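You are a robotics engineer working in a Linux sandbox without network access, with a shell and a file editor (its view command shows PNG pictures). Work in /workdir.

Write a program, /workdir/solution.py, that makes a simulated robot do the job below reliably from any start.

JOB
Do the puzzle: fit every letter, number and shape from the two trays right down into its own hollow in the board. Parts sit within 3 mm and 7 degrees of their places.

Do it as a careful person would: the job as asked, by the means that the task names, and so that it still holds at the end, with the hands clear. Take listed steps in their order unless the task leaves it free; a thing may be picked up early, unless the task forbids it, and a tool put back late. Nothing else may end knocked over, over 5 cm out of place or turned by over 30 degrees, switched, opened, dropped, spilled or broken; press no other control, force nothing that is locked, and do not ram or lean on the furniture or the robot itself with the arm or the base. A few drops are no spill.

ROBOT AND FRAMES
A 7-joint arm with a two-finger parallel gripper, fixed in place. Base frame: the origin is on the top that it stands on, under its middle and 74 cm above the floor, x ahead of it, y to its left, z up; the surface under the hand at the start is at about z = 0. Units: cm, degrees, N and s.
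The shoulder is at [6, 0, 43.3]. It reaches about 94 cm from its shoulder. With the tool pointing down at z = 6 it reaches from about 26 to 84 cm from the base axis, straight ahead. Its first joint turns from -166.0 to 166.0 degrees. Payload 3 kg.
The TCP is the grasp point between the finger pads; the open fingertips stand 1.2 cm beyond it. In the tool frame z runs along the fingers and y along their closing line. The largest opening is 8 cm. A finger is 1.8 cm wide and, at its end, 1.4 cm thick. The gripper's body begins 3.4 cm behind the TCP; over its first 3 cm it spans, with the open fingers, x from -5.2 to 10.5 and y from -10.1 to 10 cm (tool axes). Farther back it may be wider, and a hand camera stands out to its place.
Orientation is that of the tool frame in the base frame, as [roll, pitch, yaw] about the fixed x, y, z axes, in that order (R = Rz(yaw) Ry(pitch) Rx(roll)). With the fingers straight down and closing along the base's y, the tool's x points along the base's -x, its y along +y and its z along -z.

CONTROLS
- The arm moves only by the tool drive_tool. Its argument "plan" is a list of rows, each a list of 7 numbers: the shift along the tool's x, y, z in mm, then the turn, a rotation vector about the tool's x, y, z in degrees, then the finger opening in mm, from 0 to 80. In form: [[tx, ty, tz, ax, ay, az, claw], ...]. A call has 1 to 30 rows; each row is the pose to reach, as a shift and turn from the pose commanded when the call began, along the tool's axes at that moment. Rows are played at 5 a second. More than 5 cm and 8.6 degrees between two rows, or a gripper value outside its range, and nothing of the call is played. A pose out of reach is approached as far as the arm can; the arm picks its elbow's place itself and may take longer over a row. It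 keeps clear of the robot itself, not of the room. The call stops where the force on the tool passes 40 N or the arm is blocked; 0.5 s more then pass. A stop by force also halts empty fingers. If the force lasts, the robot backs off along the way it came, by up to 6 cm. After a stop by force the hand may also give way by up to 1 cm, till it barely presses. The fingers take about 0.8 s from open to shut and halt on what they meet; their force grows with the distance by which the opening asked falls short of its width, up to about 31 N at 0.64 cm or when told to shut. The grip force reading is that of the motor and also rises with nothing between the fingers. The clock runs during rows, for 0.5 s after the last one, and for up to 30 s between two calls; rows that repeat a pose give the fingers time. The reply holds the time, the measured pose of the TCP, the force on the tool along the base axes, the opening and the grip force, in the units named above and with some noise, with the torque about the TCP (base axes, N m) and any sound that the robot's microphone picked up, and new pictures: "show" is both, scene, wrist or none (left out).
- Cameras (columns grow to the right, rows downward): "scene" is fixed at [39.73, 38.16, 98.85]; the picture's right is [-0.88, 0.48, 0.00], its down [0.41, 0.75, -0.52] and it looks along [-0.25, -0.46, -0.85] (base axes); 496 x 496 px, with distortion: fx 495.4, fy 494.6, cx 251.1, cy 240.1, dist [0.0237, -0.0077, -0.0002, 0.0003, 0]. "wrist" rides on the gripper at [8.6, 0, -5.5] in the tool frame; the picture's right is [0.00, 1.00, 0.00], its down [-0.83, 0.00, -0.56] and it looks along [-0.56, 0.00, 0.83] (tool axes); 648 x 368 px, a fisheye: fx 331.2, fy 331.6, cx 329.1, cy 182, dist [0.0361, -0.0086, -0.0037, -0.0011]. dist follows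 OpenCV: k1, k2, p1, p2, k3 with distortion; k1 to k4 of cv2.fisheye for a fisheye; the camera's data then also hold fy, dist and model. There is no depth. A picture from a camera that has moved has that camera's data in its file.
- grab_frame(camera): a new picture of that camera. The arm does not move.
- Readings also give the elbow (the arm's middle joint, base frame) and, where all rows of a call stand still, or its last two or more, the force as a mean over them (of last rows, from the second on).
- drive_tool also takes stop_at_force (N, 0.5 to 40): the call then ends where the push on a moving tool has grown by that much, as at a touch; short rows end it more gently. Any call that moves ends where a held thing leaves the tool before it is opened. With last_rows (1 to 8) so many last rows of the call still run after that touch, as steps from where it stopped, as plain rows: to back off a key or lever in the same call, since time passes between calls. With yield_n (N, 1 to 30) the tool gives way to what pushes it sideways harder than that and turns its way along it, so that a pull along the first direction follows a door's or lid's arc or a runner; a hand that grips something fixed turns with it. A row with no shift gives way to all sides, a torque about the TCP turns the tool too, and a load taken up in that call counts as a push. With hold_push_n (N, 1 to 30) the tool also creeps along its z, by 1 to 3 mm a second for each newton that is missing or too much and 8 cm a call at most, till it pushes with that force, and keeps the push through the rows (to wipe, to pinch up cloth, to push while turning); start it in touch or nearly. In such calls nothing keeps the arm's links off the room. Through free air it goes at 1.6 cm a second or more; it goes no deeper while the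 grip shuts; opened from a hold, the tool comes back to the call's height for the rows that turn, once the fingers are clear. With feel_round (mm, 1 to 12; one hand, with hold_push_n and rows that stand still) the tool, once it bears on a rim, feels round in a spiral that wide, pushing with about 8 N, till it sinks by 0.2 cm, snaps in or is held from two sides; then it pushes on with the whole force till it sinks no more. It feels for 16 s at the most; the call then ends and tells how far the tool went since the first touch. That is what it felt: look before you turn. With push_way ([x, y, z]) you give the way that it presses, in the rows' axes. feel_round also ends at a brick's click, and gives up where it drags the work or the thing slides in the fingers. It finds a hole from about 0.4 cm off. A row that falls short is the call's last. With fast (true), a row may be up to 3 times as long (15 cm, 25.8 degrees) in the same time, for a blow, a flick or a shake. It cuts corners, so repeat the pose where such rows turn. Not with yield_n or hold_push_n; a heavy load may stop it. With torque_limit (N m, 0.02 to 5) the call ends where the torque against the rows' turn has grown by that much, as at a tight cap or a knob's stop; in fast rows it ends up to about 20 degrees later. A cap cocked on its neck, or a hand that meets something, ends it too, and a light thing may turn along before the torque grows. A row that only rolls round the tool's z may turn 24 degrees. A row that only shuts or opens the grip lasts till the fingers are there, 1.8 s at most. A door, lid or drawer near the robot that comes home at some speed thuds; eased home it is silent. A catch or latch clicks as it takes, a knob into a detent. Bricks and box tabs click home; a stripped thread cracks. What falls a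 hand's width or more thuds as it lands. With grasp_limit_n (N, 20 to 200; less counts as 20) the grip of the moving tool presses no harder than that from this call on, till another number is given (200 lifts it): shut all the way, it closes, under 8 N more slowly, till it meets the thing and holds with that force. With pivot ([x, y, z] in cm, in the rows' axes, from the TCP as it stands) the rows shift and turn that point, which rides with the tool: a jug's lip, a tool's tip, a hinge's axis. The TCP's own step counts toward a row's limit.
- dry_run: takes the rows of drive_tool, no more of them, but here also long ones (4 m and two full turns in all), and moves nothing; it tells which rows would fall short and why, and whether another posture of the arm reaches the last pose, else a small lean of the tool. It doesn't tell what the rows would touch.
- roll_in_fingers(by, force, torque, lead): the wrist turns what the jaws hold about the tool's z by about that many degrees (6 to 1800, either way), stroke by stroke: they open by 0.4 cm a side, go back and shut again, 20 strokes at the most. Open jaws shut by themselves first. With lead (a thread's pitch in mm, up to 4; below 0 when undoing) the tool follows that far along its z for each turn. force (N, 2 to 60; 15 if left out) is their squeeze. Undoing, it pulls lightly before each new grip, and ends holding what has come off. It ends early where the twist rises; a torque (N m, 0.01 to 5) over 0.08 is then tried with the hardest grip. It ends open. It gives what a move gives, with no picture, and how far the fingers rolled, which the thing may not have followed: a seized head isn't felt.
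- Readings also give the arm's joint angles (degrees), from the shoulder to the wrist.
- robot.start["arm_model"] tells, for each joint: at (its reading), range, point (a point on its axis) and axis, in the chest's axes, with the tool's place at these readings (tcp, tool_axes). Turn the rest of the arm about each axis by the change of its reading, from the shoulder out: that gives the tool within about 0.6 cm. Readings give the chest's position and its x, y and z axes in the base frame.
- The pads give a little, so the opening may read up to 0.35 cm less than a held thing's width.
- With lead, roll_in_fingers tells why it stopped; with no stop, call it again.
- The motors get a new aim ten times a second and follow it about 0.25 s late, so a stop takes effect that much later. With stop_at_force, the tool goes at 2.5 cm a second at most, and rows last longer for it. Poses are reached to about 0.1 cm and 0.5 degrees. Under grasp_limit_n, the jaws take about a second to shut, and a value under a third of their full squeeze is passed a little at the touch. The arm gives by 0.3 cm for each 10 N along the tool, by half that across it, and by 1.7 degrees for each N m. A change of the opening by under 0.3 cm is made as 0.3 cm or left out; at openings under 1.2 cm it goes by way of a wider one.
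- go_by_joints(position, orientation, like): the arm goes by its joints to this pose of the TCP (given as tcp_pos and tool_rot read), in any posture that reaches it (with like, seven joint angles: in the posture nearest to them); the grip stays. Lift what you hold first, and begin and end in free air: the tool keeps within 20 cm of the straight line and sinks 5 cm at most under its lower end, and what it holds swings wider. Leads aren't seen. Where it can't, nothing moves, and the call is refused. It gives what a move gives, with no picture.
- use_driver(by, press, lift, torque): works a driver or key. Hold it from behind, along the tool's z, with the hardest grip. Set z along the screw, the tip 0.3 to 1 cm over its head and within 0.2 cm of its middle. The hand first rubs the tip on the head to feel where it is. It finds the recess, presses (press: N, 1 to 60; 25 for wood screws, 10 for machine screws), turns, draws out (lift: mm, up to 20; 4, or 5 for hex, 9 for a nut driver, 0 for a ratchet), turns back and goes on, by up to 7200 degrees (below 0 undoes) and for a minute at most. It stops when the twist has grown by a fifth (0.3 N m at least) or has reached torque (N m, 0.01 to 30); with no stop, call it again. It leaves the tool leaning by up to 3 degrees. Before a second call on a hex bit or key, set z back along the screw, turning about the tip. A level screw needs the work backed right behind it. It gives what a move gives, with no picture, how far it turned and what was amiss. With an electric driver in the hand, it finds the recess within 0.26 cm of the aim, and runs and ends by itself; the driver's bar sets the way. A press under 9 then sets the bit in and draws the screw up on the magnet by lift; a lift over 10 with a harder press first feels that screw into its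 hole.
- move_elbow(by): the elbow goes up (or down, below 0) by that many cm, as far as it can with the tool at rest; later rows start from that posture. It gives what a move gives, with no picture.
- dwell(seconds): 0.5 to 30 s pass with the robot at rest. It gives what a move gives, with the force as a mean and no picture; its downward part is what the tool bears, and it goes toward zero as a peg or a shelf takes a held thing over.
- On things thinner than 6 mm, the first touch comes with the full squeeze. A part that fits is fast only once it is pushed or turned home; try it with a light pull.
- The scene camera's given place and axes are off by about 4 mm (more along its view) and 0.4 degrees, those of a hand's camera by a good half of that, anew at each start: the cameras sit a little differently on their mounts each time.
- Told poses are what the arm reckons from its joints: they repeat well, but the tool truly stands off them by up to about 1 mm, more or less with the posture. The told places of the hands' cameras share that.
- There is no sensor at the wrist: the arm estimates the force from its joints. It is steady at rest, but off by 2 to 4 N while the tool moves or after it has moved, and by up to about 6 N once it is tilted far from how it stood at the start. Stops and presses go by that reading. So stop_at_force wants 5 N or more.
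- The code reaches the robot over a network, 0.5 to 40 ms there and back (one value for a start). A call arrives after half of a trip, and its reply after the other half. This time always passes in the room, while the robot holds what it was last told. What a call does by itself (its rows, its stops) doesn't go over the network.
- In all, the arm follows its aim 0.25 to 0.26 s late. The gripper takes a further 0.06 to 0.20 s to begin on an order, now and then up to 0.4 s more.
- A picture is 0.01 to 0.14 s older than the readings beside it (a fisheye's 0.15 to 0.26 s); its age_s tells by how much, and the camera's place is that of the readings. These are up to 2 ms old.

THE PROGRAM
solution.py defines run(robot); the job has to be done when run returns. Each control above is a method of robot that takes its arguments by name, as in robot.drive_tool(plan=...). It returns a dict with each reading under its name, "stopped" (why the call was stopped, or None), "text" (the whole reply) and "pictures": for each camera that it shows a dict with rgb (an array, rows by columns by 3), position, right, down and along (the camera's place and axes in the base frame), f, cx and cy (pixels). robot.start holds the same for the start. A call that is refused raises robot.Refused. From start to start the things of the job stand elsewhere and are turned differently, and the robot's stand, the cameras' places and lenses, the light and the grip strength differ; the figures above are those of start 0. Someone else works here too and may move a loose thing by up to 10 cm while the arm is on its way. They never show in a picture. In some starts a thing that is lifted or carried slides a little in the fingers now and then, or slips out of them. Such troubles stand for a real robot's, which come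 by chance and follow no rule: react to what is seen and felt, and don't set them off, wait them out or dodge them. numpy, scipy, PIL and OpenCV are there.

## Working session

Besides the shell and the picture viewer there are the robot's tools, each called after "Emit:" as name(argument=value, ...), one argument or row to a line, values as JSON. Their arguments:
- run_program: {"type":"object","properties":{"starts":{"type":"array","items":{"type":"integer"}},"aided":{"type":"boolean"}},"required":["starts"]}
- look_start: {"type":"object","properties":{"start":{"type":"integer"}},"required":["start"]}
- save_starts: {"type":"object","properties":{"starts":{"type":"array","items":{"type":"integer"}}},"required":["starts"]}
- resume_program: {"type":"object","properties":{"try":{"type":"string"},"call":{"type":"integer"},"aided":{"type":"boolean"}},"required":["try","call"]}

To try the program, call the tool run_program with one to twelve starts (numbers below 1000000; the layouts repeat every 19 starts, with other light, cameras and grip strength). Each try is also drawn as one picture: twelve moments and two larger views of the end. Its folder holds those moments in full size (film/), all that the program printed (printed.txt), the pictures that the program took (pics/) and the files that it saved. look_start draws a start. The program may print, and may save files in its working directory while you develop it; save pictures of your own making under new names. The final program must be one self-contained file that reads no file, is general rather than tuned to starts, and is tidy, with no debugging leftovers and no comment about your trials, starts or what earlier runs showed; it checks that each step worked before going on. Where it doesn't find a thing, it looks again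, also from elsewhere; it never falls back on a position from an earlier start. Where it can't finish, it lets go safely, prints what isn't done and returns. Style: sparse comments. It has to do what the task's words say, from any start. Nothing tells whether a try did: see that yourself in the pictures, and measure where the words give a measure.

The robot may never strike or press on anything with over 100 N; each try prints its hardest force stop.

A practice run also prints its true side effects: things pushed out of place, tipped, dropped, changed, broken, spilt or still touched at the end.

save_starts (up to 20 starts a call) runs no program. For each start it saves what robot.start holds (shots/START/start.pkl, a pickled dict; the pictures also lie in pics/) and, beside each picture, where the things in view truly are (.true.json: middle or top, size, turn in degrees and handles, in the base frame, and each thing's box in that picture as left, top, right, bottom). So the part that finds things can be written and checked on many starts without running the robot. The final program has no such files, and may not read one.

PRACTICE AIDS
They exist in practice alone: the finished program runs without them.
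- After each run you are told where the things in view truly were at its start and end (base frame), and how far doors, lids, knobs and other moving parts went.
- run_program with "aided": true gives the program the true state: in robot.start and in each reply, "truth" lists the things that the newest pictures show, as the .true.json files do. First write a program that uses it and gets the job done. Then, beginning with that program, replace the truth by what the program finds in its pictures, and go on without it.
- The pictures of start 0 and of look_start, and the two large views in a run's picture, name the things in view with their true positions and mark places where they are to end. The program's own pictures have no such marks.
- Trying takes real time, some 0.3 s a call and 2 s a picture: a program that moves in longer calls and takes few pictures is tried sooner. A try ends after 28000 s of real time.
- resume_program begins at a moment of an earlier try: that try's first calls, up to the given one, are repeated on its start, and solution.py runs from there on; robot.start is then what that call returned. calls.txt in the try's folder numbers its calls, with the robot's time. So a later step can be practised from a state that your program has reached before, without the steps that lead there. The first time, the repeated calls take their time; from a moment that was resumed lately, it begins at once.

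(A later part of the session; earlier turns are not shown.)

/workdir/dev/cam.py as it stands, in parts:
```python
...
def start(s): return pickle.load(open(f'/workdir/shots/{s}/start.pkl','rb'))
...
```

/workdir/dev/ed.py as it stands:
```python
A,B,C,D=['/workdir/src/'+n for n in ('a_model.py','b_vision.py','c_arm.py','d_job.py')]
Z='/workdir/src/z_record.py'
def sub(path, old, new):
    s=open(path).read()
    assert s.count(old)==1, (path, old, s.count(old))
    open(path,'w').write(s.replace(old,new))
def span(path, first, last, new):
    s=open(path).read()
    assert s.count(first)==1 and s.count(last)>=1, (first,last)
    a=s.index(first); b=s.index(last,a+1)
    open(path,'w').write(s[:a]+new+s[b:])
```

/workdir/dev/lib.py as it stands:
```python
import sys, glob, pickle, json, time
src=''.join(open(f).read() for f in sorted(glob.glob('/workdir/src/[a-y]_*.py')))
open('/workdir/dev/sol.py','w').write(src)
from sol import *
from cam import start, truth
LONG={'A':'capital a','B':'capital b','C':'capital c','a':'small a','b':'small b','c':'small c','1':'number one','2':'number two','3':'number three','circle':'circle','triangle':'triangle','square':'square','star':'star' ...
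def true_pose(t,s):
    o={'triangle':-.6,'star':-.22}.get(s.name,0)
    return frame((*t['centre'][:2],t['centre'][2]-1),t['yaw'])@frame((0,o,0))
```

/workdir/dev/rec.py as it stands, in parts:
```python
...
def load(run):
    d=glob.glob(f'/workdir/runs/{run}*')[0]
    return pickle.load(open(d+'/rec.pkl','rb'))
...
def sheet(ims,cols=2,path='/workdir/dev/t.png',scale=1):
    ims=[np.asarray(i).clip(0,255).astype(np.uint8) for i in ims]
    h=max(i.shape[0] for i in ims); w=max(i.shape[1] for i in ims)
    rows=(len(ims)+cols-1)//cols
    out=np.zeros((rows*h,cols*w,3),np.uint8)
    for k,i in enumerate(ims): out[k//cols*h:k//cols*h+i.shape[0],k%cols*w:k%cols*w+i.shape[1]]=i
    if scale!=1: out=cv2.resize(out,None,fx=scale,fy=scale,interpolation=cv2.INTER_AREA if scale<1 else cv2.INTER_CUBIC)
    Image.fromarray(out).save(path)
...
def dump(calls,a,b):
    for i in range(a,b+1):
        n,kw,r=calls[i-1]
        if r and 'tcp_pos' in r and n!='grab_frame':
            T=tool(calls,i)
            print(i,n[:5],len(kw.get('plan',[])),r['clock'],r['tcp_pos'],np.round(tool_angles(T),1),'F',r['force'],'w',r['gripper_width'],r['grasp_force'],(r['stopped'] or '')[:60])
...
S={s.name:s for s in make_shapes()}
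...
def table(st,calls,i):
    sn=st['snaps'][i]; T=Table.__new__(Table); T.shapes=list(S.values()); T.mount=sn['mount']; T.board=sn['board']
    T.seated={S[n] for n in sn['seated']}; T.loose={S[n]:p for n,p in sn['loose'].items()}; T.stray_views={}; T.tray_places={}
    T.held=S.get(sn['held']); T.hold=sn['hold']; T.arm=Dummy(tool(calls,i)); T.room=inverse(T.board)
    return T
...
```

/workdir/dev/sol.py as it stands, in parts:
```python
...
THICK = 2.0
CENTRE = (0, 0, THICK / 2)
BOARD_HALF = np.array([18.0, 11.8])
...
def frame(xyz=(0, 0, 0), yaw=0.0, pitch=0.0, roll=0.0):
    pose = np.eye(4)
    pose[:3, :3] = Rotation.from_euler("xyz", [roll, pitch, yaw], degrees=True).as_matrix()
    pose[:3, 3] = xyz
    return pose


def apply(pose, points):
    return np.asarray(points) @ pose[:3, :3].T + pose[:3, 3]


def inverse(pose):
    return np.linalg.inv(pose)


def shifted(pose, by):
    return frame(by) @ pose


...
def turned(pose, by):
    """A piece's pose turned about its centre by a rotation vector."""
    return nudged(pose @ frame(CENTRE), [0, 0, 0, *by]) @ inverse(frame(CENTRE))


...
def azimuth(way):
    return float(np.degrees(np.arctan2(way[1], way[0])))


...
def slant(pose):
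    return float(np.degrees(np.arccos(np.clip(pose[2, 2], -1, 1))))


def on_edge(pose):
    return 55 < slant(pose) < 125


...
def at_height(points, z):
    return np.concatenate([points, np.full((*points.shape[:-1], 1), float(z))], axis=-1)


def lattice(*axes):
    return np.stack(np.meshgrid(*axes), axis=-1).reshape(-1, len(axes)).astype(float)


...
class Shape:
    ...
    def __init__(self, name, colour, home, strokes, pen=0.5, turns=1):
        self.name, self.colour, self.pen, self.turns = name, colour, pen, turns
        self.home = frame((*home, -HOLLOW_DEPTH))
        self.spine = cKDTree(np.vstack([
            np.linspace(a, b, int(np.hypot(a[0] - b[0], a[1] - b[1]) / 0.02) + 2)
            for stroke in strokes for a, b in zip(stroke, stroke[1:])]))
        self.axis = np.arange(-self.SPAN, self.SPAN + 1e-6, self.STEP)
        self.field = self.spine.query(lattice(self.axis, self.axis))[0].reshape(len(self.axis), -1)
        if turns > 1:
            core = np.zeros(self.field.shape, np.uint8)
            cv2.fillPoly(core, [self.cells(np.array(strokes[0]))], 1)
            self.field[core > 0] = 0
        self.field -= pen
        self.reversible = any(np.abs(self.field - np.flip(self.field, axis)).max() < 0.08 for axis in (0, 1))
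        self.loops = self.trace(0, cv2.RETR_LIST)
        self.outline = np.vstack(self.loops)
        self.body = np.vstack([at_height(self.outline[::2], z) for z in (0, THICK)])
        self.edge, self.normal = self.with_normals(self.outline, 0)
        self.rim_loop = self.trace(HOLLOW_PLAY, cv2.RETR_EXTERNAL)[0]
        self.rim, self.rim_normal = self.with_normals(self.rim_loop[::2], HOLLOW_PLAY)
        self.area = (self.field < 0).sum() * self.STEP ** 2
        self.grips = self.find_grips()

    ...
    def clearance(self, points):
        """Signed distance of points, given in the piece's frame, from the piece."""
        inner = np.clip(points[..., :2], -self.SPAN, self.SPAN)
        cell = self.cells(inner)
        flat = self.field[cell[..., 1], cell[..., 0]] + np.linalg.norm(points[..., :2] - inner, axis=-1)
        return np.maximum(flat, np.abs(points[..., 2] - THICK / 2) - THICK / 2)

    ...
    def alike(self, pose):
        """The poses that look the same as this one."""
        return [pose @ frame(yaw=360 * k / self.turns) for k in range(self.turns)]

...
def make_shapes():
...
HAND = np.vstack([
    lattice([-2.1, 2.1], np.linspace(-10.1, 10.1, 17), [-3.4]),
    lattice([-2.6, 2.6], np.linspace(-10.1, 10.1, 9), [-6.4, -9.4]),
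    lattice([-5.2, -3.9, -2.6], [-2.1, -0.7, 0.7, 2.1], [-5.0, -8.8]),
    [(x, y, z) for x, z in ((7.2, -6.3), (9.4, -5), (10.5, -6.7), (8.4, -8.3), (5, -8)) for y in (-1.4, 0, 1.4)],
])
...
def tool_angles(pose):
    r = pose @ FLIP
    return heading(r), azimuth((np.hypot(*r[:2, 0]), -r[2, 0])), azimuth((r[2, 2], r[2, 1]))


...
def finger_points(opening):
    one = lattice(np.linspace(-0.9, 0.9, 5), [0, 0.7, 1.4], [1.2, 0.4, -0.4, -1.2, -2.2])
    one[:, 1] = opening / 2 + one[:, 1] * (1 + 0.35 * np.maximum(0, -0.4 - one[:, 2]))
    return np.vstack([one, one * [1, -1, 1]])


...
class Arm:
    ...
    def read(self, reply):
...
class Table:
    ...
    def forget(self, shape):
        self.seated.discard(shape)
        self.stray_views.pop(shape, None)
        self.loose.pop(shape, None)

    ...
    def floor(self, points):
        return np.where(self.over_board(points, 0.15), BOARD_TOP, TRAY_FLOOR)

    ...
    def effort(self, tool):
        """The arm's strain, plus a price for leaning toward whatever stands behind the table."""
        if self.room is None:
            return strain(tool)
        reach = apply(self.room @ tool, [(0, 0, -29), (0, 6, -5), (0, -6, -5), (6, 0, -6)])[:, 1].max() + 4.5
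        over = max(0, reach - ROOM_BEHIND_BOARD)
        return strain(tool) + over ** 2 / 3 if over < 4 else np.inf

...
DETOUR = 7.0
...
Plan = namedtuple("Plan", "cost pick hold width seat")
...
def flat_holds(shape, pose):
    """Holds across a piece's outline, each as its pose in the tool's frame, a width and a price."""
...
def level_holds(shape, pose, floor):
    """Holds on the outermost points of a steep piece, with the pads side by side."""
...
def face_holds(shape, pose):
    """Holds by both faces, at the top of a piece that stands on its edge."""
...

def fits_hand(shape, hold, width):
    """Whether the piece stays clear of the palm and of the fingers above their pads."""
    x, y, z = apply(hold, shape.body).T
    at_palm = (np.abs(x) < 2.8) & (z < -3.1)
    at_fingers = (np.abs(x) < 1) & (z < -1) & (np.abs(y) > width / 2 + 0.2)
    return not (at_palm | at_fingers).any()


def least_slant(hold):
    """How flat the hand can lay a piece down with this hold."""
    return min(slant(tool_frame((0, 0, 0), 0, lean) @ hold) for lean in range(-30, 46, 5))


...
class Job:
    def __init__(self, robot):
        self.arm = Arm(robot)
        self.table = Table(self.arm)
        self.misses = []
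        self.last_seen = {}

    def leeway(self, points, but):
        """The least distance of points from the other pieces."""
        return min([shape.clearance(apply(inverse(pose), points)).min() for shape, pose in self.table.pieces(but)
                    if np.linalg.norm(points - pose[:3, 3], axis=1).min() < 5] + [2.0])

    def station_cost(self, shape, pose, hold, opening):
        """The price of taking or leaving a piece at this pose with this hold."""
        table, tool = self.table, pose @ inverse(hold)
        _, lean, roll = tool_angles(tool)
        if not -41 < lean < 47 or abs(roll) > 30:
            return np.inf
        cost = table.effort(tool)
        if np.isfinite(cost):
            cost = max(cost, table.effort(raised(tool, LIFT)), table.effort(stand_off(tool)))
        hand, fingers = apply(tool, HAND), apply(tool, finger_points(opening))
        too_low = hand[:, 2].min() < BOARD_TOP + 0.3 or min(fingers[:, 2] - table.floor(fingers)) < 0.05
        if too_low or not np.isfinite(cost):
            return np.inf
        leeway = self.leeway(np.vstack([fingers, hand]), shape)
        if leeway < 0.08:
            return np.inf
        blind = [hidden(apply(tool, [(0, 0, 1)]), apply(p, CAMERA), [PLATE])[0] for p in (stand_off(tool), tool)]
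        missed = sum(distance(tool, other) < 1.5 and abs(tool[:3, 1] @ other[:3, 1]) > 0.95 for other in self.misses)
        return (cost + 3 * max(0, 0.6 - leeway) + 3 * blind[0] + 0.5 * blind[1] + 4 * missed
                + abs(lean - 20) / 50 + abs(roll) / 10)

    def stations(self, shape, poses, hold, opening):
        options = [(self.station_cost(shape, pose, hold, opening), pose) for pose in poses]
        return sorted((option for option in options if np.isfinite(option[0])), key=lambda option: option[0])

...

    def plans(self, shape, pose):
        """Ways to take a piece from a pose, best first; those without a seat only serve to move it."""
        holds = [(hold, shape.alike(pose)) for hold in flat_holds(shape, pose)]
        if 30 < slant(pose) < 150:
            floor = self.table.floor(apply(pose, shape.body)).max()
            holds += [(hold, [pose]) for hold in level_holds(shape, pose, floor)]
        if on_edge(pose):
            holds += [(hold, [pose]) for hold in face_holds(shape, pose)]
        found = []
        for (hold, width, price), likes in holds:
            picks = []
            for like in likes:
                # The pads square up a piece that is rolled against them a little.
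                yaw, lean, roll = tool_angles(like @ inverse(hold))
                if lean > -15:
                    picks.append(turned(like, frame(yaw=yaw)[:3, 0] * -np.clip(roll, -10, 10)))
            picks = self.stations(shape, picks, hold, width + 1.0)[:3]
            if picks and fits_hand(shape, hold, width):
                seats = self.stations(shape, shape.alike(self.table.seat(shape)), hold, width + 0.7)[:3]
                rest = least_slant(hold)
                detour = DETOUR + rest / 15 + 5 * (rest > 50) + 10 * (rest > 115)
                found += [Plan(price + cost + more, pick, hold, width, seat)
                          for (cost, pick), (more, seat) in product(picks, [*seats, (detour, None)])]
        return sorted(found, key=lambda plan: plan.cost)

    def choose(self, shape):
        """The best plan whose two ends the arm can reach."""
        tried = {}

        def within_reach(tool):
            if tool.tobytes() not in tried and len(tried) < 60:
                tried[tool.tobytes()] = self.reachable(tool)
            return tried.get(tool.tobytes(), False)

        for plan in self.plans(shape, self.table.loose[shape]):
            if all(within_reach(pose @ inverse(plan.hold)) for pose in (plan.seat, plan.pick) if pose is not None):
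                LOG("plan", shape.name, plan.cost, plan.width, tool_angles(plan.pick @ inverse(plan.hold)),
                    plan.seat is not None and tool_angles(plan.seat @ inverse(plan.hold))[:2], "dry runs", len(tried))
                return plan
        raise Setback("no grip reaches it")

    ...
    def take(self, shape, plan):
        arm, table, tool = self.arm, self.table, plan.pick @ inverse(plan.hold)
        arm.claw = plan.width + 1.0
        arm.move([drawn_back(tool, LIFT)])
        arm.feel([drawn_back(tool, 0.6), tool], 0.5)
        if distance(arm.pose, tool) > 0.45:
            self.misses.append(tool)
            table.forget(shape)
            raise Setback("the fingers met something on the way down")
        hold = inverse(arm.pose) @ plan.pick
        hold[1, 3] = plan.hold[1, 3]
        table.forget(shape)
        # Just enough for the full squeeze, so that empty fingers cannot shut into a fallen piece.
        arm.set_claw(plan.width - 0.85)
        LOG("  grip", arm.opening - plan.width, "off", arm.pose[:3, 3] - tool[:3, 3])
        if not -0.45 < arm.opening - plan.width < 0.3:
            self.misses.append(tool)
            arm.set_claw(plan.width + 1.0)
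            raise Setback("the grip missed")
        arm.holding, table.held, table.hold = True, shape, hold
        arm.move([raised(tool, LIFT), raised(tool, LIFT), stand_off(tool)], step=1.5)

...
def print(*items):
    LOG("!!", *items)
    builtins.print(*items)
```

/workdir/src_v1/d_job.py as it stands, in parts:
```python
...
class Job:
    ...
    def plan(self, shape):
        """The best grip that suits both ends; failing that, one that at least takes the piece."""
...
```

View /workdir/dev/t.png

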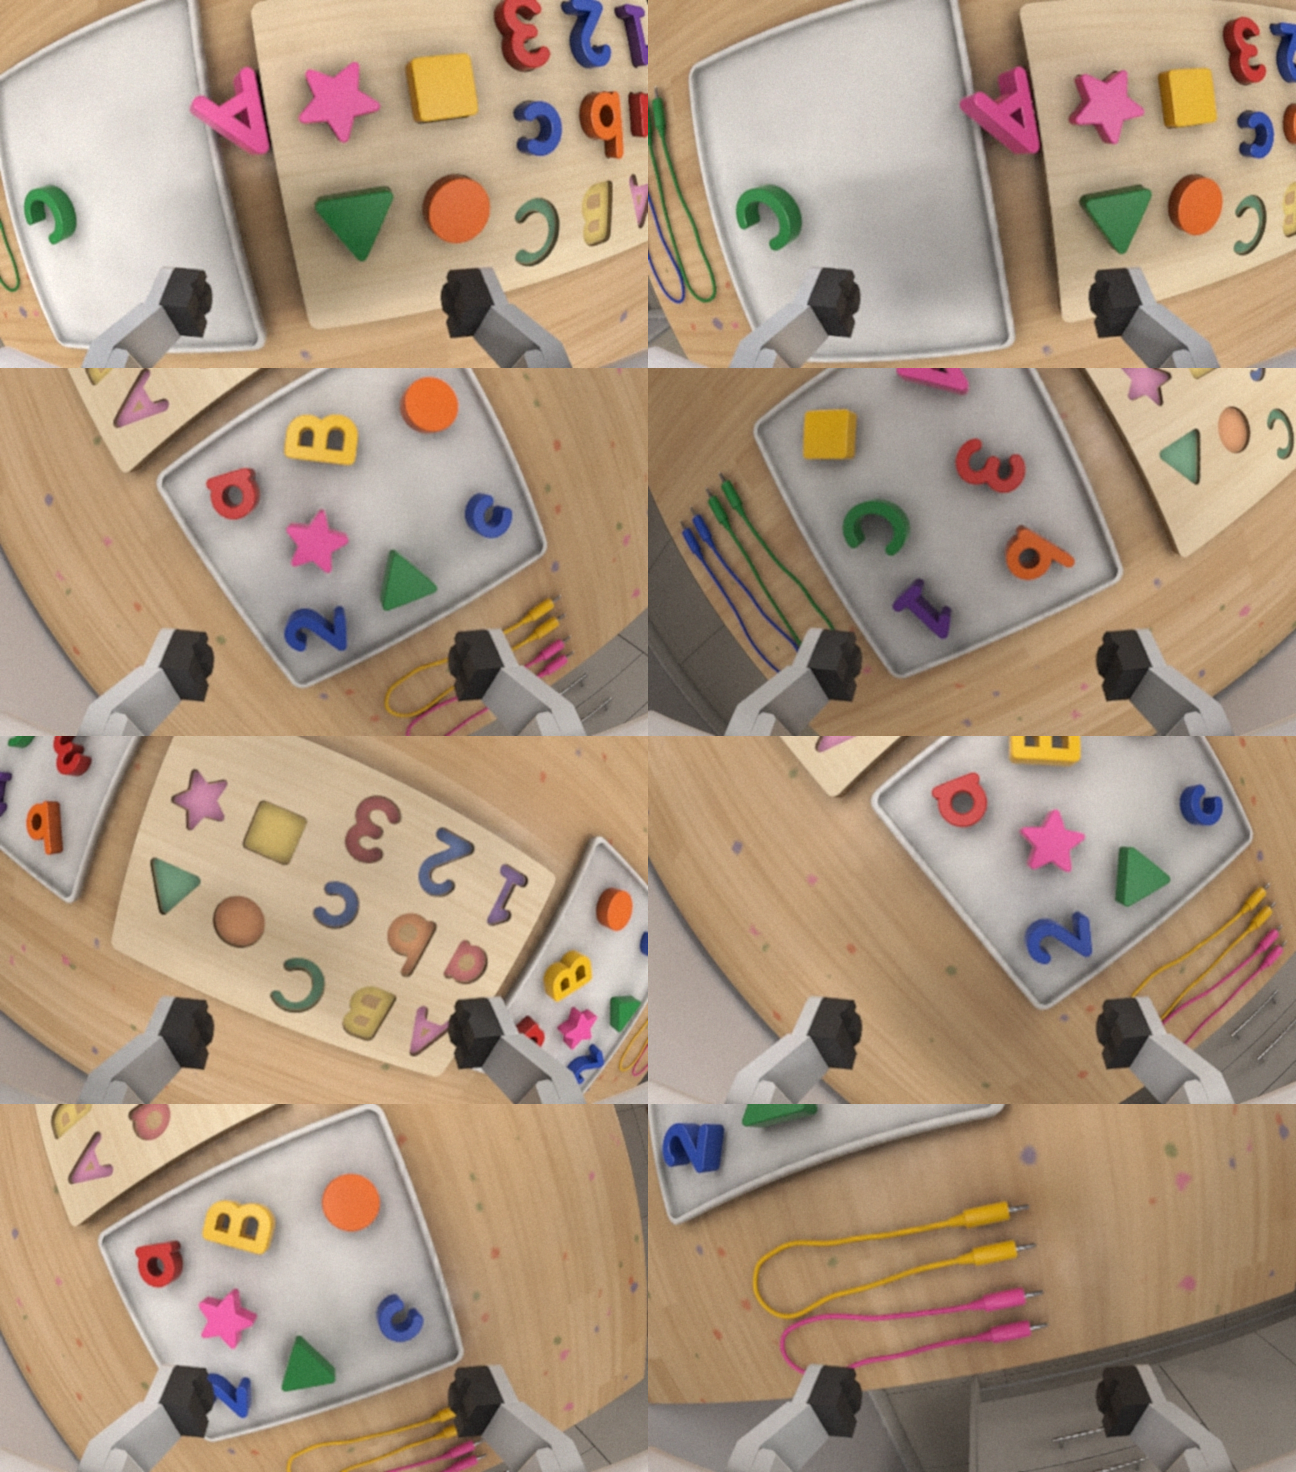

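```bash
cd /workdir/dev; cat > t.py <<'E'
from rec import *
import sol
sol.LOG=lambda *a:None
st,calls=load('012_start192')
i=min(k for k in st['snaps'] if k>285); T=table(st,calls,i); s=S['A']; pose=T.loose[s]
J=Job.__new__(Job); J.table=T; J.arm=T.arm; J.misses=[]
print(pose.round(2), slant(pose), azimuth(pose[:3,2]))
print('body z',apply(pose,s.body)[:,2].min(),apply(pose,s.body)[:,2].max())
print('board frame of body x',apply(inverse(T.board)@pose,s.body)[:,0].min())
print(s.grips)
def why(pose,hold,op):
    tool=pose@inverse(hold); y,lean,roll=tool_angles(tool)
    fingers=apply(tool,finger_points(op)); hand=apply(tool,HAND)
    return f'yaw {y:.0f} lean {lean:.0f} roll {roll:.0f} eff {T.effort(tool):.1f} hand {hand[:,2].min():.1f} fing {min(fingers[:,2]-T.floor(fingers)):.2f} leeway {J.leeway(np.vstack([fingers,hand]),s):.2f}'
for name,hs in (('flat',flat_holds(s,pose)),('level',level_holds(s,pose,T.floor(apply(pose,s.body)).max()))):
    for hold,w,price in hs:
        y,lean,roll=tool_angles(pose@inverse(hold))
        if -20<lean<50 and abs(roll)<60:
            p=turned(pose, frame(yaw=y)[:3, 0] * -np.clip(roll, -10, 10))
            print(name,round(w,1),why(p,hold,w+1),fits_hand(s,hold,w))
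print(len(J.plans(s,pose)))
E
python3 t.py; grep -c "dry:" ../runs/012_start192/log.txt
```

```text
[[ 3.400e-01  9.400e-01  1.000e-02  2.805e+01]
 [-8.200e-01  2.900e-01  5.000e-01 -1.175e+01]
 [ 4.700e-01 -1.800e-01  8.700e-01  6.300e-01]
 [ 0.000e+00  0.000e+00  0.000e+00  1.000e+00]] 30.087645535854733 88.69586441532796
body z -0.05989078661916447 3.842852159008617
board frame of body x 18.055848441047726
[Grip(middle=array([ 0.25913413, -1.56071889]), angle=68, width=np.float64(4.316849154447954), cost=np.float64(0.44095870396763476)), Grip(middle=array([-0.25913413, -1.56071889]), angle=112, width=np.float64(4.316849154447955), cost=np.float64(0.44095870396763637)), Grip(middle=array([ 0.82089245, -0.02967974]), angle=22, width=np.float64(5.7487599629150665), cost=np.float64(2.919571611990865)), Grip(middle=array([-0.82089245, -0.02967974]), angle=158, width=np.float64(5.7487599629150665), cost=np.float64(2.9195716119908677))]
flat 4.3 yaw 3 lean -13 roll -21 eff 1.9 hand 2.1 fing -1.33 leeway 0.15 True
flat 4.3 yaw -0 lean -5 roll -20 eff 1.7 hand 2.4 fing -1.36 leeway 0.08 True
flat 4.3 yaw -4 lean 4 roll -20 eff 0.6 hand 2.4 fing -1.36 leeway 0.06 True
flat 4.3 yaw -8 lean 12 roll -21 eff 0.0 hand 2.1 fing -1.38 leeway -0.09 True
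flat 4.3 yaw -11 lean 21 roll -22 eff 0.0 hand 1.7 fing -1.41 leeway -0.27 True
flat 4.3 yaw -16 lean 29 roll -24 eff 0.0 hand 1.1 fing -1.45 leeway -0.29 True
flat 4.3 yaw -21 lean 37 roll -27 eff 0.0 hand 0.5 fing -1.52 leeway -0.29 True
flat 4.3 yaw -28 lean 44 roll -31 eff 0.0 hand -0.2 fing -1.62 leeway -0.29 True
flat 4.3 yaw 172 lean -12 roll 21 eff inf hand 2.1 fing -1.38 leeway -0.09 True
flat 4.3 yaw 176 lean -4 roll 20 eff inf hand 2.4 fing -1.36 leeway 0.06 True
flat 4.3 yaw 180 lean 5 roll 20 eff inf hand 2.4 fing -1.36 leeway 0.08 True
flat 4.3 yaw -177 lean 13 roll 21 eff inf hand 2.1 fing -1.33 leeway 0.15 True
flat 4.3 yaw -173 lean 22 roll 22 eff inf hand 1.7 fing -1.31 leeway 0.30 True
flat 4.3 yaw -168 lean 30 roll 24 eff inf hand 1.2 fing -1.30 leeway 0.43 True
flat 4.3 yaw -163 lean 37 roll 27 eff inf hand 0.6 fing -1.31 leeway 0.39 True
flat 4.3 yaw -156 lean 45 roll 32 eff inf hand -0.0 fing -1.34 leeway 0.56 True
flat 4.3 yaw 49 lean -12 roll -12 eff inf hand 3.9 fing -0.61 leeway 2.00 True
flat 4.3 yaw 47 lean -3 roll -11 eff 1.8 hand 4.3 fing -0.53 leeway 2.00 True
flat 4.3 yaw 45 lean 6 roll -12 eff 0.9 hand 4.1 fing -0.67 leeway 2.00 True
flat 4.3 yaw 42 lean 15 roll -12 eff 0.8 hand 3.5 fing -0.94 leeway 1.63 True
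flat 4.3 yaw 40 lean 24 roll -13 eff 0.4 hand 2.9 fing -1.06 leeway 1.08 True
flat 4.3 yaw 37 lean 33 roll -14 eff 0.3 hand 2.4 fing -1.04 leeway 0.53 True
flat 4.3 yaw 34 lean 42 roll -16 eff 0.2 hand 1.8 fing -1.01 leeway 0.02 True
flat 4.3 yaw -138 lean -15 roll 12 eff 1.2 hand 3.5 fing -0.94 leeway 1.63 True
flat 4.3 yaw -135 lean -6 roll 12 eff 1.3 hand 4.1 fing -0.67 leeway 2.00 True
flat 4.3 yaw -133 lean 3 roll 11 eff 2.1 hand 4.3 fing -0.53 leeway 2.00 True
flat 4.3 yaw -131 lean 12 roll 12 eff inf hand 3.9 fing -0.61 leeway 2.00 True
flat 4.3 yaw -129 lean 21 roll 12 eff inf hand 3.4 fing -0.70 leeway 2.00 True
flat 4.3 yaw -126 lean 30 roll 14 eff inf hand 2.8 fing -0.80 leeway 2.00 True
flat 4.3 yaw -123 lean 39 roll 16 eff 2.3 hand 2.1 fing -0.90 leeway 1.97 True
flat 4.3 yaw -119 lean 47 roll 19 eff inf hand 1.3 fing -1.02 leeway 1.99 True
flat 5.7 yaw -49 lean -17 roll -11 eff 0.3 hand 3.7 fing -0.95 leeway 0.60 True
flat 5.7 yaw -51 lean -7 roll -10 eff 0.2 hand 4.3 fing -0.70 leeway 1.20 True
flat 5.7 yaw -53 lean 2 roll -10 eff 0.0 hand 4.6 fing -0.53 leeway 1.45 True
flat 5.7 yaw -54 lean 11 roll -10 eff 0.0 hand 4.3 fing -0.62 leeway 1.15 True
flat 5.7 yaw -56 lean 20 roll -11 eff 0.1 hand 3.8 fing -0.72 leeway 1.44 True
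flat 5.7 yaw -59 lean 29 roll -12 eff 0.1 hand 3.2 fing -0.83 leeway 1.42 True
flat 5.7 yaw -61 lean 38 roll -13 eff 0.1 hand 2.5 fing -0.94 leeway 1.37 True
flat 5.7 yaw -65 lean 47 roll -16 eff 0.1 hand 1.7 fing -1.06 leeway 1.37 True
flat 5.7 yaw 126 lean -11 roll 10 eff 1.4 hand 4.3 fing -0.62 leeway 1.15 True
flat 5.7 yaw 127 lean -2 roll 10 eff 1.5 hand 4.6 fing -0.53 leeway 1.45 True
flat 5.7 yaw 129 lean 7 roll 10 eff 1.7 hand 4.3 fing -0.70 leeway 1.20 True
flat 5.7 yaw 131 lean 17 roll 11 eff 1.8 hand 3.7 fing -0.95 leeway 0.60 True
flat 5.7 yaw 133 lean 26 roll 11 eff 1.9 hand 3.1 fing -1.06 leeway 0.70 True
flat 5.7 yaw 136 lean 35 roll 13 eff 2.3 hand 2.6 fing -1.03 leeway 0.19 True
flat 5.7 yaw 139 lean 43 roll 15 eff 3.1 hand 2.0 fing -0.99 leeway -0.14 True
flat 5.7 yaw 88 lean -15 roll 0 eff 0.8 hand 4.8 fing -0.27 leeway 2.00 True
flat 5.7 yaw 88 lean -5 roll 0 eff 0.9 hand 5.6 fing -0.37 leeway 2.00 True
flat 5.7 yaw 88 lean 5 roll 0 eff 1.0 hand 5.6 fing -0.51 leeway 2.00 True
flat 5.7 yaw 88 lean 15 roll 0 eff 1.0 hand 5.0 fing -0.72 leeway 1.68 True
flat 5.7 yaw 88 lean 25 roll 0 eff 0.9 hand 4.3 fing -0.23 leeway 1.18 True
flat 5.7 yaw 88 lean 35 roll 0 eff 0.8 hand 3.2 fing -0.38 leeway 0.05 True
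flat 5.7 yaw 88 lean 45 roll 0 eff 0.8 hand 2.0 fing -0.41 leeway -0.23 True
flat 5.7 yaw -92 lean -15 roll -0 eff 0.5 hand 4.7 fing -0.72 leeway 1.54 True
flat 5.7 yaw -92 lean -5 roll -0 eff 0.5 hand 5.6 fing -0.51 leeway 2.00 True
flat 5.7 yaw -92 lean 5 roll -0 eff 0.4 hand 5.6 fing -0.37 leeway 2.00 True
flat 5.7 yaw -92 lean 15 roll -0 eff 0.3 hand 5.1 fing -0.27 leeway 2.00 True
flat 5.7 yaw -92 lean 25 roll -0 eff 0.3 hand 4.5 fing -0.37 leeway 2.00 True
flat 5.7 yaw -92 lean 35 roll -0 eff 0.3 hand 3.4 fing -0.36 leeway 2.00 False
flat 5.7 yaw -92 lean 45 roll -0 eff 0.3 hand 2.0 fing -0.67 leeway 2.00 False
0
0
```

```bash
cd /workdir/dev; cat rests.py | head -60; echo ------; cat plantest.py | head -50; python3 - <<'E'
import json,glob
t=json.load(open(sorted(glob.glob('/workdir/shots/2/pics/*scene.true.json'))[0]))
t=t if isinstance(t,list) else t.get('things',t)
for x in t:
    if 'piece' not in x['name']: print(x)
E
```

```text
from rec import *
def rests(s):
    com=lattice(s.axis,s.axis)[(s.field<0).ravel()].mean(0)
    a=np.arange(0,360/s.turns,1.0)
    d=np.stack([np.cos(np.radians(a)),np.sin(np.radians(a))],1)
    h=((s.outline-com)@d.T).max(0)
    return [a[i] for i in range(len(a)) if all(h[i]<=h[(i+k)%len(a)] for k in range(-4,5))]
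if __name__=='__main__':
  for n,s in S.items():
    print(n,'grips',[(g.angle,round(g.width,1)) for g in s.grips])
    for a in rests(s)[:8]:
        out=[]
        for off in (0,-5,5,-10,10):
            x,y=(s.outline@frame(yaw=a+off)[:2,:2]).T   # x = down
            A_,B_=x[y>y.max()-0.04],x[y<y.min()+0.04]
            gap=max(0,max(A_.min(),B_.min())-min(A_.max(),B_.max()))
            out.append(f'{off}:gap {gap:.1f} w{np.ptp(y):.1f} h({x.max()-A_.mean():.1f},{x.max()-B_.mean():.1f})')
        print('   down',a,'height',round(np.ptp(x),1),' | '.join(out[:1]+out[3:]))
------
from lib import *
import sol
sol.LOG=lambda *a:None
class R:
    Refused=Exception
    def __init__(s,st): s.start=st
    def dry_run(s,plan): return {'text':'ok'}
for n in map(int,sys.argv[1:]) if len(sys.argv)>1 else range(19):
    th={}
    for f in glob.glob(f'/workdir/shots/{n}/pics/*.true.json')+glob.glob(f'/workdir/shots/{[k for k in range(100,119) if k%19==n][0]}/pics/*.true.json'):
        for t in json.load(open(f))['things']: th.setdefault(t['name'],t)
    j=Job(R(start(n))); T=j.table; b=th['puzzle board']; T.board=frame((*b['centre'][:2],1.6),b['yaw']); T.room=inverse(T.board)
    for s in T.shapes:
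        if LONG[s.name]+' piece' in th: T.loose[s]=true_pose(th[LONG[s.name]+' piece'],s)
    out=[];t0=time.time()
    for s in sorted(T.loose,key=lambda s:s.home[1,3]):
        try:
            p=j.choose(s); out.append(f"{s.name}:{p.cost:.1f}/{tool_angles(p.pick@inverse(p.hold))[1]:.0f}"+('' if p.seat is not None else 'PARK'))
        except Setback: out.append(s.name+':NONE')
        T.forget(s); T.seated.add(s)
    print(n,' '.join(out),f'{time.time()-t0:.0f}s')
{'name': 'puzzle board', 'centre': [33.6, 8.3, 0.8], 'size': [36.0, 23.6, 1.6], 'yaw': -94.0, 'tilt': 0, 'foot_top_z': [0.0, 1.6], 'box': [155, 170, 317, 320]}
{'name': 'left puzzle tray', 'centre': [29.1, 41.2, 0.8], 'size': [24.0, 28.0, 1.5], 'yaw': -92.0, 'tilt': 0, 'foot_top_z': [0.0, 1.5], 'box': [96, 294, 282, 463]}
{'name': 'yellow lead', 'centre': [29.1, 60.0, 0.3], 'corners': [[20.1, 61.3, 0.6], [20.1, 58.7, 0.6], [36.3, 58.7, 0.2], [35.9, 62.4, 0.2]], 'top_z': 0.6, 'box': [97, 440, 190, 498]}
```

```bash
cd /workdir/dev; nproc; cat > dropgen.py <<'E'
from lib import *
import sol
from multiprocessing import Pool
SH=make_shapes(); S={s.name:s for s in SH}
def things(n):
    th={}
    for f in glob.glob(f'/workdir/shots/{n}/pics/*.true.json')+glob.glob(f'/workdir/shots/{[k for k in range(100,119) if k%19==n][0]}/pics/*.true.json'):
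        for t in json.load(open(f))['things']: th.setdefault(t['name'],t)
    return th
def height(pts,board,trays,others):
    h=np.zeros(len(pts))
    q=apply(inverse(board),pts); h[(np.abs(q[:,:2])<BOARD_HALF).all(1)]=1.6
    for t in trays:
        q=np.abs(apply(inverse(t),pts)[:,:2]); ins=(q<[12,14]).all(1); h[ins]=1.5; h[(q<[11.5,13.5]).all(1)]=0.5
    for s,p in others:
        q=apply(inverse(p),pts); q[:,2]=1; h[s.clearance(q)<0]=p[2,3]+2
    return h
def one(seed):
    rng=np.random.default_rng(seed); n=int(rng.integers(19)); th=things(n)
    b=th['puzzle board']; board=frame((*b['centre'][:2],1.6),b['yaw'])
    trays=[frame((*th[k]['centre'][:2],0),th[k]['yaw']) for k in th if 'tray' in k]
    order=sorted(SH,key=lambda s:s.home[1,3]); k=int(rng.integers(13)); s=order[k]
    if len(trays)<2 or LONG[s.name]+' piece' not in th: return None
    loose={o.name:true_pose(th[LONG[o.name]+' piece'],o) for o in order[k+1:] if LONG[o.name]+' piece' in th}
    seated=[o.name for o in order[:k]]
    a=np.array(th[LONG[s.name]+' piece']['centre'][:2]); e=(board@s.home)[:2,3]
    xy=a+(e-a)*rng.uniform(0,1)+rng.normal(0,1.5,2)
    others=[(S[m],p) for m,p in loose.items()]+[(S[m],board@S[m].home) for m in seated]
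    others=[(o,p) for o,p in others if np.hypot(*(p[:2,3]-xy))<8]
    g=lattice(s.axis[::4],s.axis[::4]); g=g[s.clearance(at_height(g,1))<0]; com=np.array([*g.mean(0),1])
    pts=np.vstack([at_height(g,0)]+[at_height(s.outline[::2],z) for z in (0,.25,.5,.75,1,1.25,1.5,1.75,2)])-com
    ax=np.arange(-4.5,4.5,0.04); H=height(at_height(lattice(ax,ax)+xy,0),board,trays,others).reshape(len(ax),-1)
    def z(R):
        q=pts@R.T; c=((q[:,:2]+4.5)/0.04).astype(int); return (H[c[:,1],c[:,0]]-q[:,2]).max()
    R=frame(yaw=rng.uniform(0,360))[:3,:3]; best=z(R)
    for step in (2,1,0.5):
        while True:
            c=[Rotation.from_rotvec(np.radians(step)*np.array([np.cos(t),np.sin(t),0])).as_matrix()@R for t in np.linspace(0,2*np.pi,24,endpoint=False)]
            zs=[z(r) for r in c]
            if min(zs)>best-1e-4: break
            best=min(zs); R=c[int(np.argmin(zs))]
    pose=np.eye(4); pose[:3,:3]=R; pose[:3,3]=np.array([*xy,best])-R@com
    return dict(seed=seed,n=n,board=board,trays=trays,loose=loose,seated=seated,name=s.name,pose=pose)
if __name__=='__main__':
    with Pool(4) as p: out=[o for o in p.map(one,range(700)) if o]
    pickle.dump(out,open('drops.pkl','wb'))
    print(len(out),np.histogram([slant(o['pose']) for o in out],[0,3,10,20,30,45,60,80,120,180])[0])
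E
time python3 dropgen.py
cat > droptest.py <<'E'
from dropgen import *
sol.LOG=lambda *a:None
class R:
    Refused=Exception
    def __init__(s,st): s.start=st
    def dry_run(s,plan): return {'text':'ok'}
J=Job(R(start(0))); T=J.table; T.shapes=SH
def setup(o):
    T.board=o['board']; T.room=inverse(T.board); T.loose={S[m]:p for m,p in o['loose'].items()}; T.seated={S[m] for m in o['seated']}
    s=S[o['name']]; T.loose[s]=o['pose']; T.stray_views={s:[]}; J.misses=[]; return s
def test(o):
    s=setup(o); t0=time.time()
    for k in range(6):
        try: p=J.choose(s)
        except Setback: return o['seed'],None,k,time.time()-t0
        tool=p.pick@inverse(p.hold); f=apply(tool,finger_points(p.width+1.0))
        if (f[:,2]-height(f,o['board'],o['trays'],[])).min()>-0.1: return o['seed'],p.cost,k,time.time()-t0
        J.misses.append(tool)
    return o['seed'],None,6,time.time()-t0
if __name__=='__main__':
    D=pickle.load(open('drops.pkl','rb'))
    with Pool(4) as p: res=p.map(test,D)
    bad=[(o,r) for o,r in zip(D,res) if r[1] is None]
    for o,r in bad: print(o['seed'],o['name'],'slant',round(slant(o['pose'])),'z',apply(o['pose'],CENTRE)[2].round(1),'at',apply(inverse(o['board'])@o['pose'],CENTRE)[:2].round(1),'rim hits',r[2])
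    print(len(D),'none',len(bad),'rim hits',np.bincount([r[2] for r in res]),'time',np.mean([r[3] for r in res]).round(2),np.max([r[3] for r in res]).round(1))
E
time python3 droptest.py
```

```text
2
435 [283  14  43  72  22   1   0   0   0]
276 A slant 0 z 1.5 at [24.8 -3.8] rim hits 6
435 none 1 rim hits [426   5   3   0   0   0   1] time 0.42 1.7
real	0m7.189s
user	0m11.407s
sys	0m1.192s

real	0m49.004s
user	1m33.377s
sys	0m0.104s
```

```bash
cd /workdir/dev; python3 - <<'E'
s=open('dropgen.py').read()
a=s.index("    ax=np.arange(-4.5"); b=s.index("    pose=np.eye(4)")
s=s[:a]+'''    if abs(abs(apply(inverse(board),(*xy,0))[0])-20)>4.5 and rng.random()<0.85: return None
    ax=np.arange(-8,8,0.04); H=height(at_height(lattice(ax,ax)+xy,0),board,trays,others).reshape(len(ax),-1)
    def z(R,d):
        q=pts@R.T; c=((q[:,:2]+d+8)/0.04).astype(int); return (H[c[:,1],c[:,0]]-q[:,2]).max()
    R=frame(yaw=rng.uniform(0,360))[:3,:3]; d=np.zeros(2); best=z(R,d); slide=rng.choice([0.3,1,1.5])
    for step in (3,1.5,0.7):
        fails=0
        while fails<150:
            r=cv2.Rodrigues(np.radians(step)*rng.normal(0,1,3)*[1,1,slide])[0]@R; e=np.clip(d+rng.normal(0,0.035*step*slide,2),-3.5,3.5)
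            h=z(r,e); fails+=1
            if h<best-0.004*step: best,R,d,fails=h,r,e,0
    xy=xy+d
'''+s[b:]
s=s.replace("range(700)","range(1800)").replace("Pool(4)","Pool(2)")
open('dropgen.py','w').write(s)
E
sed -i 's/Pool(4)/Pool(2)/' droptest.py; time python3 dropgen.py; time python3 droptest.py
```

```text
440 [287   3  35  77  33   2   1   2   0]
139 a slant 28 z 1.8 at [-19.9   5. ] rim hits 6
182 3 slant 90 z 1.6 at [19.2 -0.4] rim hits 6
221 a slant 0 z 1.5 at [-22.8   7.5] rim hits 6
262 A slant 30 z 3.1 at [4.4 0.4] rim hits 0
340 A slant 0 z 2.6 at [4.2 0.4] rim hits 0
569 A slant 28 z 1.5 at [19.7 -2.6] rim hits 0
580 1 slant 0 z 1.5 at [30.7  9. ] rim hits 0
648 triangle slant 26 z 1.6 at [-19.7   3.1] rim hits 0
754 triangle slant 30 z 1.7 at [-19.9   2.6] rim hits 6
938 A slant 27 z 2.1 at [19.2 -2.7] rim hits 0
948 triangle slant 31 z 1.7 at [-19.9   6.7] rim hits 6
1051 A slant 36 z 1.8 at [19.4 -3.9] rim hits 0
1055 A slant 0 z 1.5 at [23.2 -5.3] rim hits 6
1059 a slant 0 z 1.5 at [-24.6   8.3] rim hits 6
1174 c slant 26 z 1.7 at [-20.   -3.9] rim hits 6
1366 A slant 0 z 2.6 at [10.3  0.6] rim hits 0
1518 square slant 25 z 1.8 at [20.1 -5.7] rim hits 0
1629 1 slant 0 z 1.5 at [25.2  3.8] rim hits 6
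440 none 18 rim hits [401  19   7   4   0   0   9] time 0.22 2.0
real	0m55.954s
user	1m45.302s
sys	0m2.990s

real	0m55.255s
user	1m38.395s
sys	0m0.113s
```

```bash
cd /workdir/dev; cat > t.py <<'E'
from ed import *
sub(A,'''        self.edge, self.normal =''','''        self.wall = np.vstack([at_height(self.outline, z) for z in np.linspace(0, THICK, 11)])
        self.edge, self.normal =''')
sub(D,'''def fits_hand(''','''def makeshift_holds(shape, hold, width, price):
    """Versions of a hold, shallower or to one side, in which both pads still bear on the piece."""
    points = apply(hold, shape.wall)
    contacts = [points[side * points[:, 1] > width / 2 - 0.05] for side in (-1, 1)]
    for x, z in product((0, -0.5, 0.5), (0, 0.3, 0.6, 0.9)):
        on_pad = [(np.abs(ends[:, ::2] + (x, z)) < (0.65, 0.8)).all(axis=1).any() for ends in contacts]
        if (x or z) and all(on_pad):
            yield shifted(hold, (x, 0, z)), width, price + 1.5 + 2 * abs(x) + 3 * z


def fits_hand(''')
span(D,'''    def plans(self, shape, pose):''','''    def choose(self''','''    def plans(self, shape, pose):
        """Ways to take a piece from a pose, best first; those without a seat only serve to move it."""
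        holds = [(hold, shape.alike(pose)) for hold in flat_holds(shape, pose)]
        if 30 < slant(pose) < 150:
            floor = self.table.floor(apply(pose, shape.body)).max()
            holds += [(hold, [pose]) for hold in level_holds(shape, pose, floor)]
        if on_edge(pose):
            holds += [(hold, [pose]) for hold in face_holds(shape, pose)]
        found = []
        for hold, likes in holds:
            likes = [like for like in likes if -15 < tool_angles(like @ inverse(hold[0]))[1] < 50]
            found += self.plans_with(shape, likes, *hold, slack=10)
            if likes and shape in self.table.stray_views:
                for makeshift in makeshift_holds(shape, *hold):
                    found += self.plans_with(shape, likes, *makeshift, slack=3)
        return sorted(found, key=lambda plan: plan.cost)

    def plans_with(self, shape, poses, hold, width, price, slack):
        """The plans for one hold; the pads square up a piece that is rolled against them by the slack."""
        picks = []
        for pose in poses:
            yaw, _, roll = tool_angles(pose @ inverse(hold))
            picks.append(turned(pose, frame(yaw=yaw)[:3, 0] * -np.clip(roll, -slack, slack)))
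        picks = self.stations(shape, picks, hold, width + 1.0)[:3]
        if not picks or not fits_hand(shape, hold, width):
            return []
        seats = self.stations(shape, shape.alike(self.table.seat(shape)), hold, width + 0.7)[:3]
        rest = least_slant(hold)
        detour = DETOUR + rest / 15 + 5 * (rest > 50) + 10 * (rest > 115)
        return [Plan(price + cost + more, pick, hold, width, seat)
                for (cost, pick), (more, seat) in product(picks, [*seats, (detour, None)])]

''')
sub(D,'''        self.misses = []
''','''        self.misses = []
        self.ledges = []
''')
sub(D,'''        return (cost + 3 * max(0, 0.6 - leeway) + 3 * blind[0] + 0.5 * blind[1] + 4 * missed
''','''        missed += sum(np.hypot(x - tool[0, 3], y - tool[1, 3]) < 3 and fingers[:, 2].min() < z - 0.1
                      for x, y, z in self.ledges)
        return (cost + 3 * max(0, 0.6 - leeway) + 3 * blind[0] + 0.5 * blind[1] + 4 * missed
''')
sub(D,'''            self.misses.append(tool)
            table.forget(shape)
''','''            self.misses.append(tool)
            self.ledges.append((*tool[:2, 3], apply(arm.pose, finger_points(arm.claw))[:, 2].min()))
            table.forget(shape)
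''')
s=open('droptest.py').read()
s=s.replace("J.misses=[];","J.misses=[]; J.ledges=[];").replace(">-0.1:",">-0.3:").replace("J.misses.append(tool)","J.misses.append(tool); J.ledges.append((*tool[:2,3],f[:,2].min()-(f[:,2]-height(f,o['board'],o['trays'],[])).min()))")
open('droptest.py','w').write(s)
E
python3 t.py; time python3 droptest.py
```

```text
569 A slant 28 z 1.5 at [19.7 -2.6] rim hits 0
1051 A slant 36 z 1.8 at [19.4 -3.9] rim hits 6
1518 square slant 25 z 1.8 at [20.1 -5.7] rim hits 0
440 none 3 rim hits [431   8   0   0   0   0   1] time 1.16 3.3
real	4m30.428s
user	8m18.531s
sys	0m0.172s
```

```bash
cd /workdir/dev; cat > t2.py <<'E'
from droptest import *
import rec
D={o['seed']:o for o in pickle.load(open('drops.pkl','rb'))}
st,calls=rec.load('012_start192'); sn=st['snaps'][min(k for k in st['snaps'] if k>285)]
th=things(2); D[0]=dict(seed=0,board=sn['board'],loose={k:v for k,v in sn['loose'].items() if k!='A'},seated=sn['seated'],name='A',pose=sn['loose']['A'],trays=[frame((*th[k]['centre'][:2],0),th[k]['yaw']) for k in th if 'tray' in k])
ims=[]
for k in map(int,sys.argv[1:]):
    o=D[k]; r=test(o); s=S[o['name']]; J.misses=[]; c=apply(o['pose'],CENTRE)
    ax=np.arange(-6,6,0.03); H=height(at_height(lattice(ax,ax)+c[:2],0),o['board'],o['trays'],[(S[m],o['board']@S[m].home) for m in o['seated']]).reshape(len(ax),-1)
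    im=np.dstack([H*60]*3).astype(np.uint8).copy(); px=lambda p: tuple(((p[:2]-c[:2]+6)/0.03).astype(int))
    for p in apply(o['pose'],at_height(s.outline,2)): cv2.circle(im,px(p),2,(int(p[2]*60),255-int(p[2]*60),0),-1)
    for p in apply(o['pose'],at_height(s.outline[::3],0)): cv2.circle(im,px(p),1,(0,0,255),-1)
    try:
        p=J.choose(s); tool=p.pick@inverse(p.hold)
        for q in apply(tool,finger_points(p.width+1)):
            if q[2]<3: cv2.circle(im,px(q),2,(255,255,255),-1)
        print(k,r,round(p.cost,1),np.round(tool_angles(tool)),'seat' if p.seat is not None else 'park','tip',apply(tool,finger_points(p.width+1))[:,2].min().round(2))
    except Setback: print(k,r,'none')
    ims.append(im)
rec.sheet(ims,cols=4)
E
python3 t2.py 0 569 1051 1518 648 754 938 182
```

```text
0 (0, np.float64(7.884653380957497), 0, 0.34019017219543457) 7.9 [88. 25.  0.] seat tip 0.86
569 (569, None, 0, 0.2873232364654541) none
1051 (1051, None, 6, 1.696950912475586) 34.2 [51.  8. 23.] seat tip 0.6
1518 (1518, None, 0, 0.2434403896331787) none
648 (648, np.float64(16.45177344964908), 0, 0.42474794387817383) 16.5 [89. 39.  0.] park tip 0.89
754 (754, np.float64(3.2983199922248123), 1, 1.7605631351470947) 3.0 [64.  1. -4.] seat tip 1.36
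938 (938, np.float64(14.708155522940615), 0, 0.29526829719543457) 14.7 [48. 42. -1.] park tip 1.55
182 (182, np.float64(11.995675319080359), 0, 0.9892551898956299) 12.0 [94. -5. -0.] park tip 0.57
```

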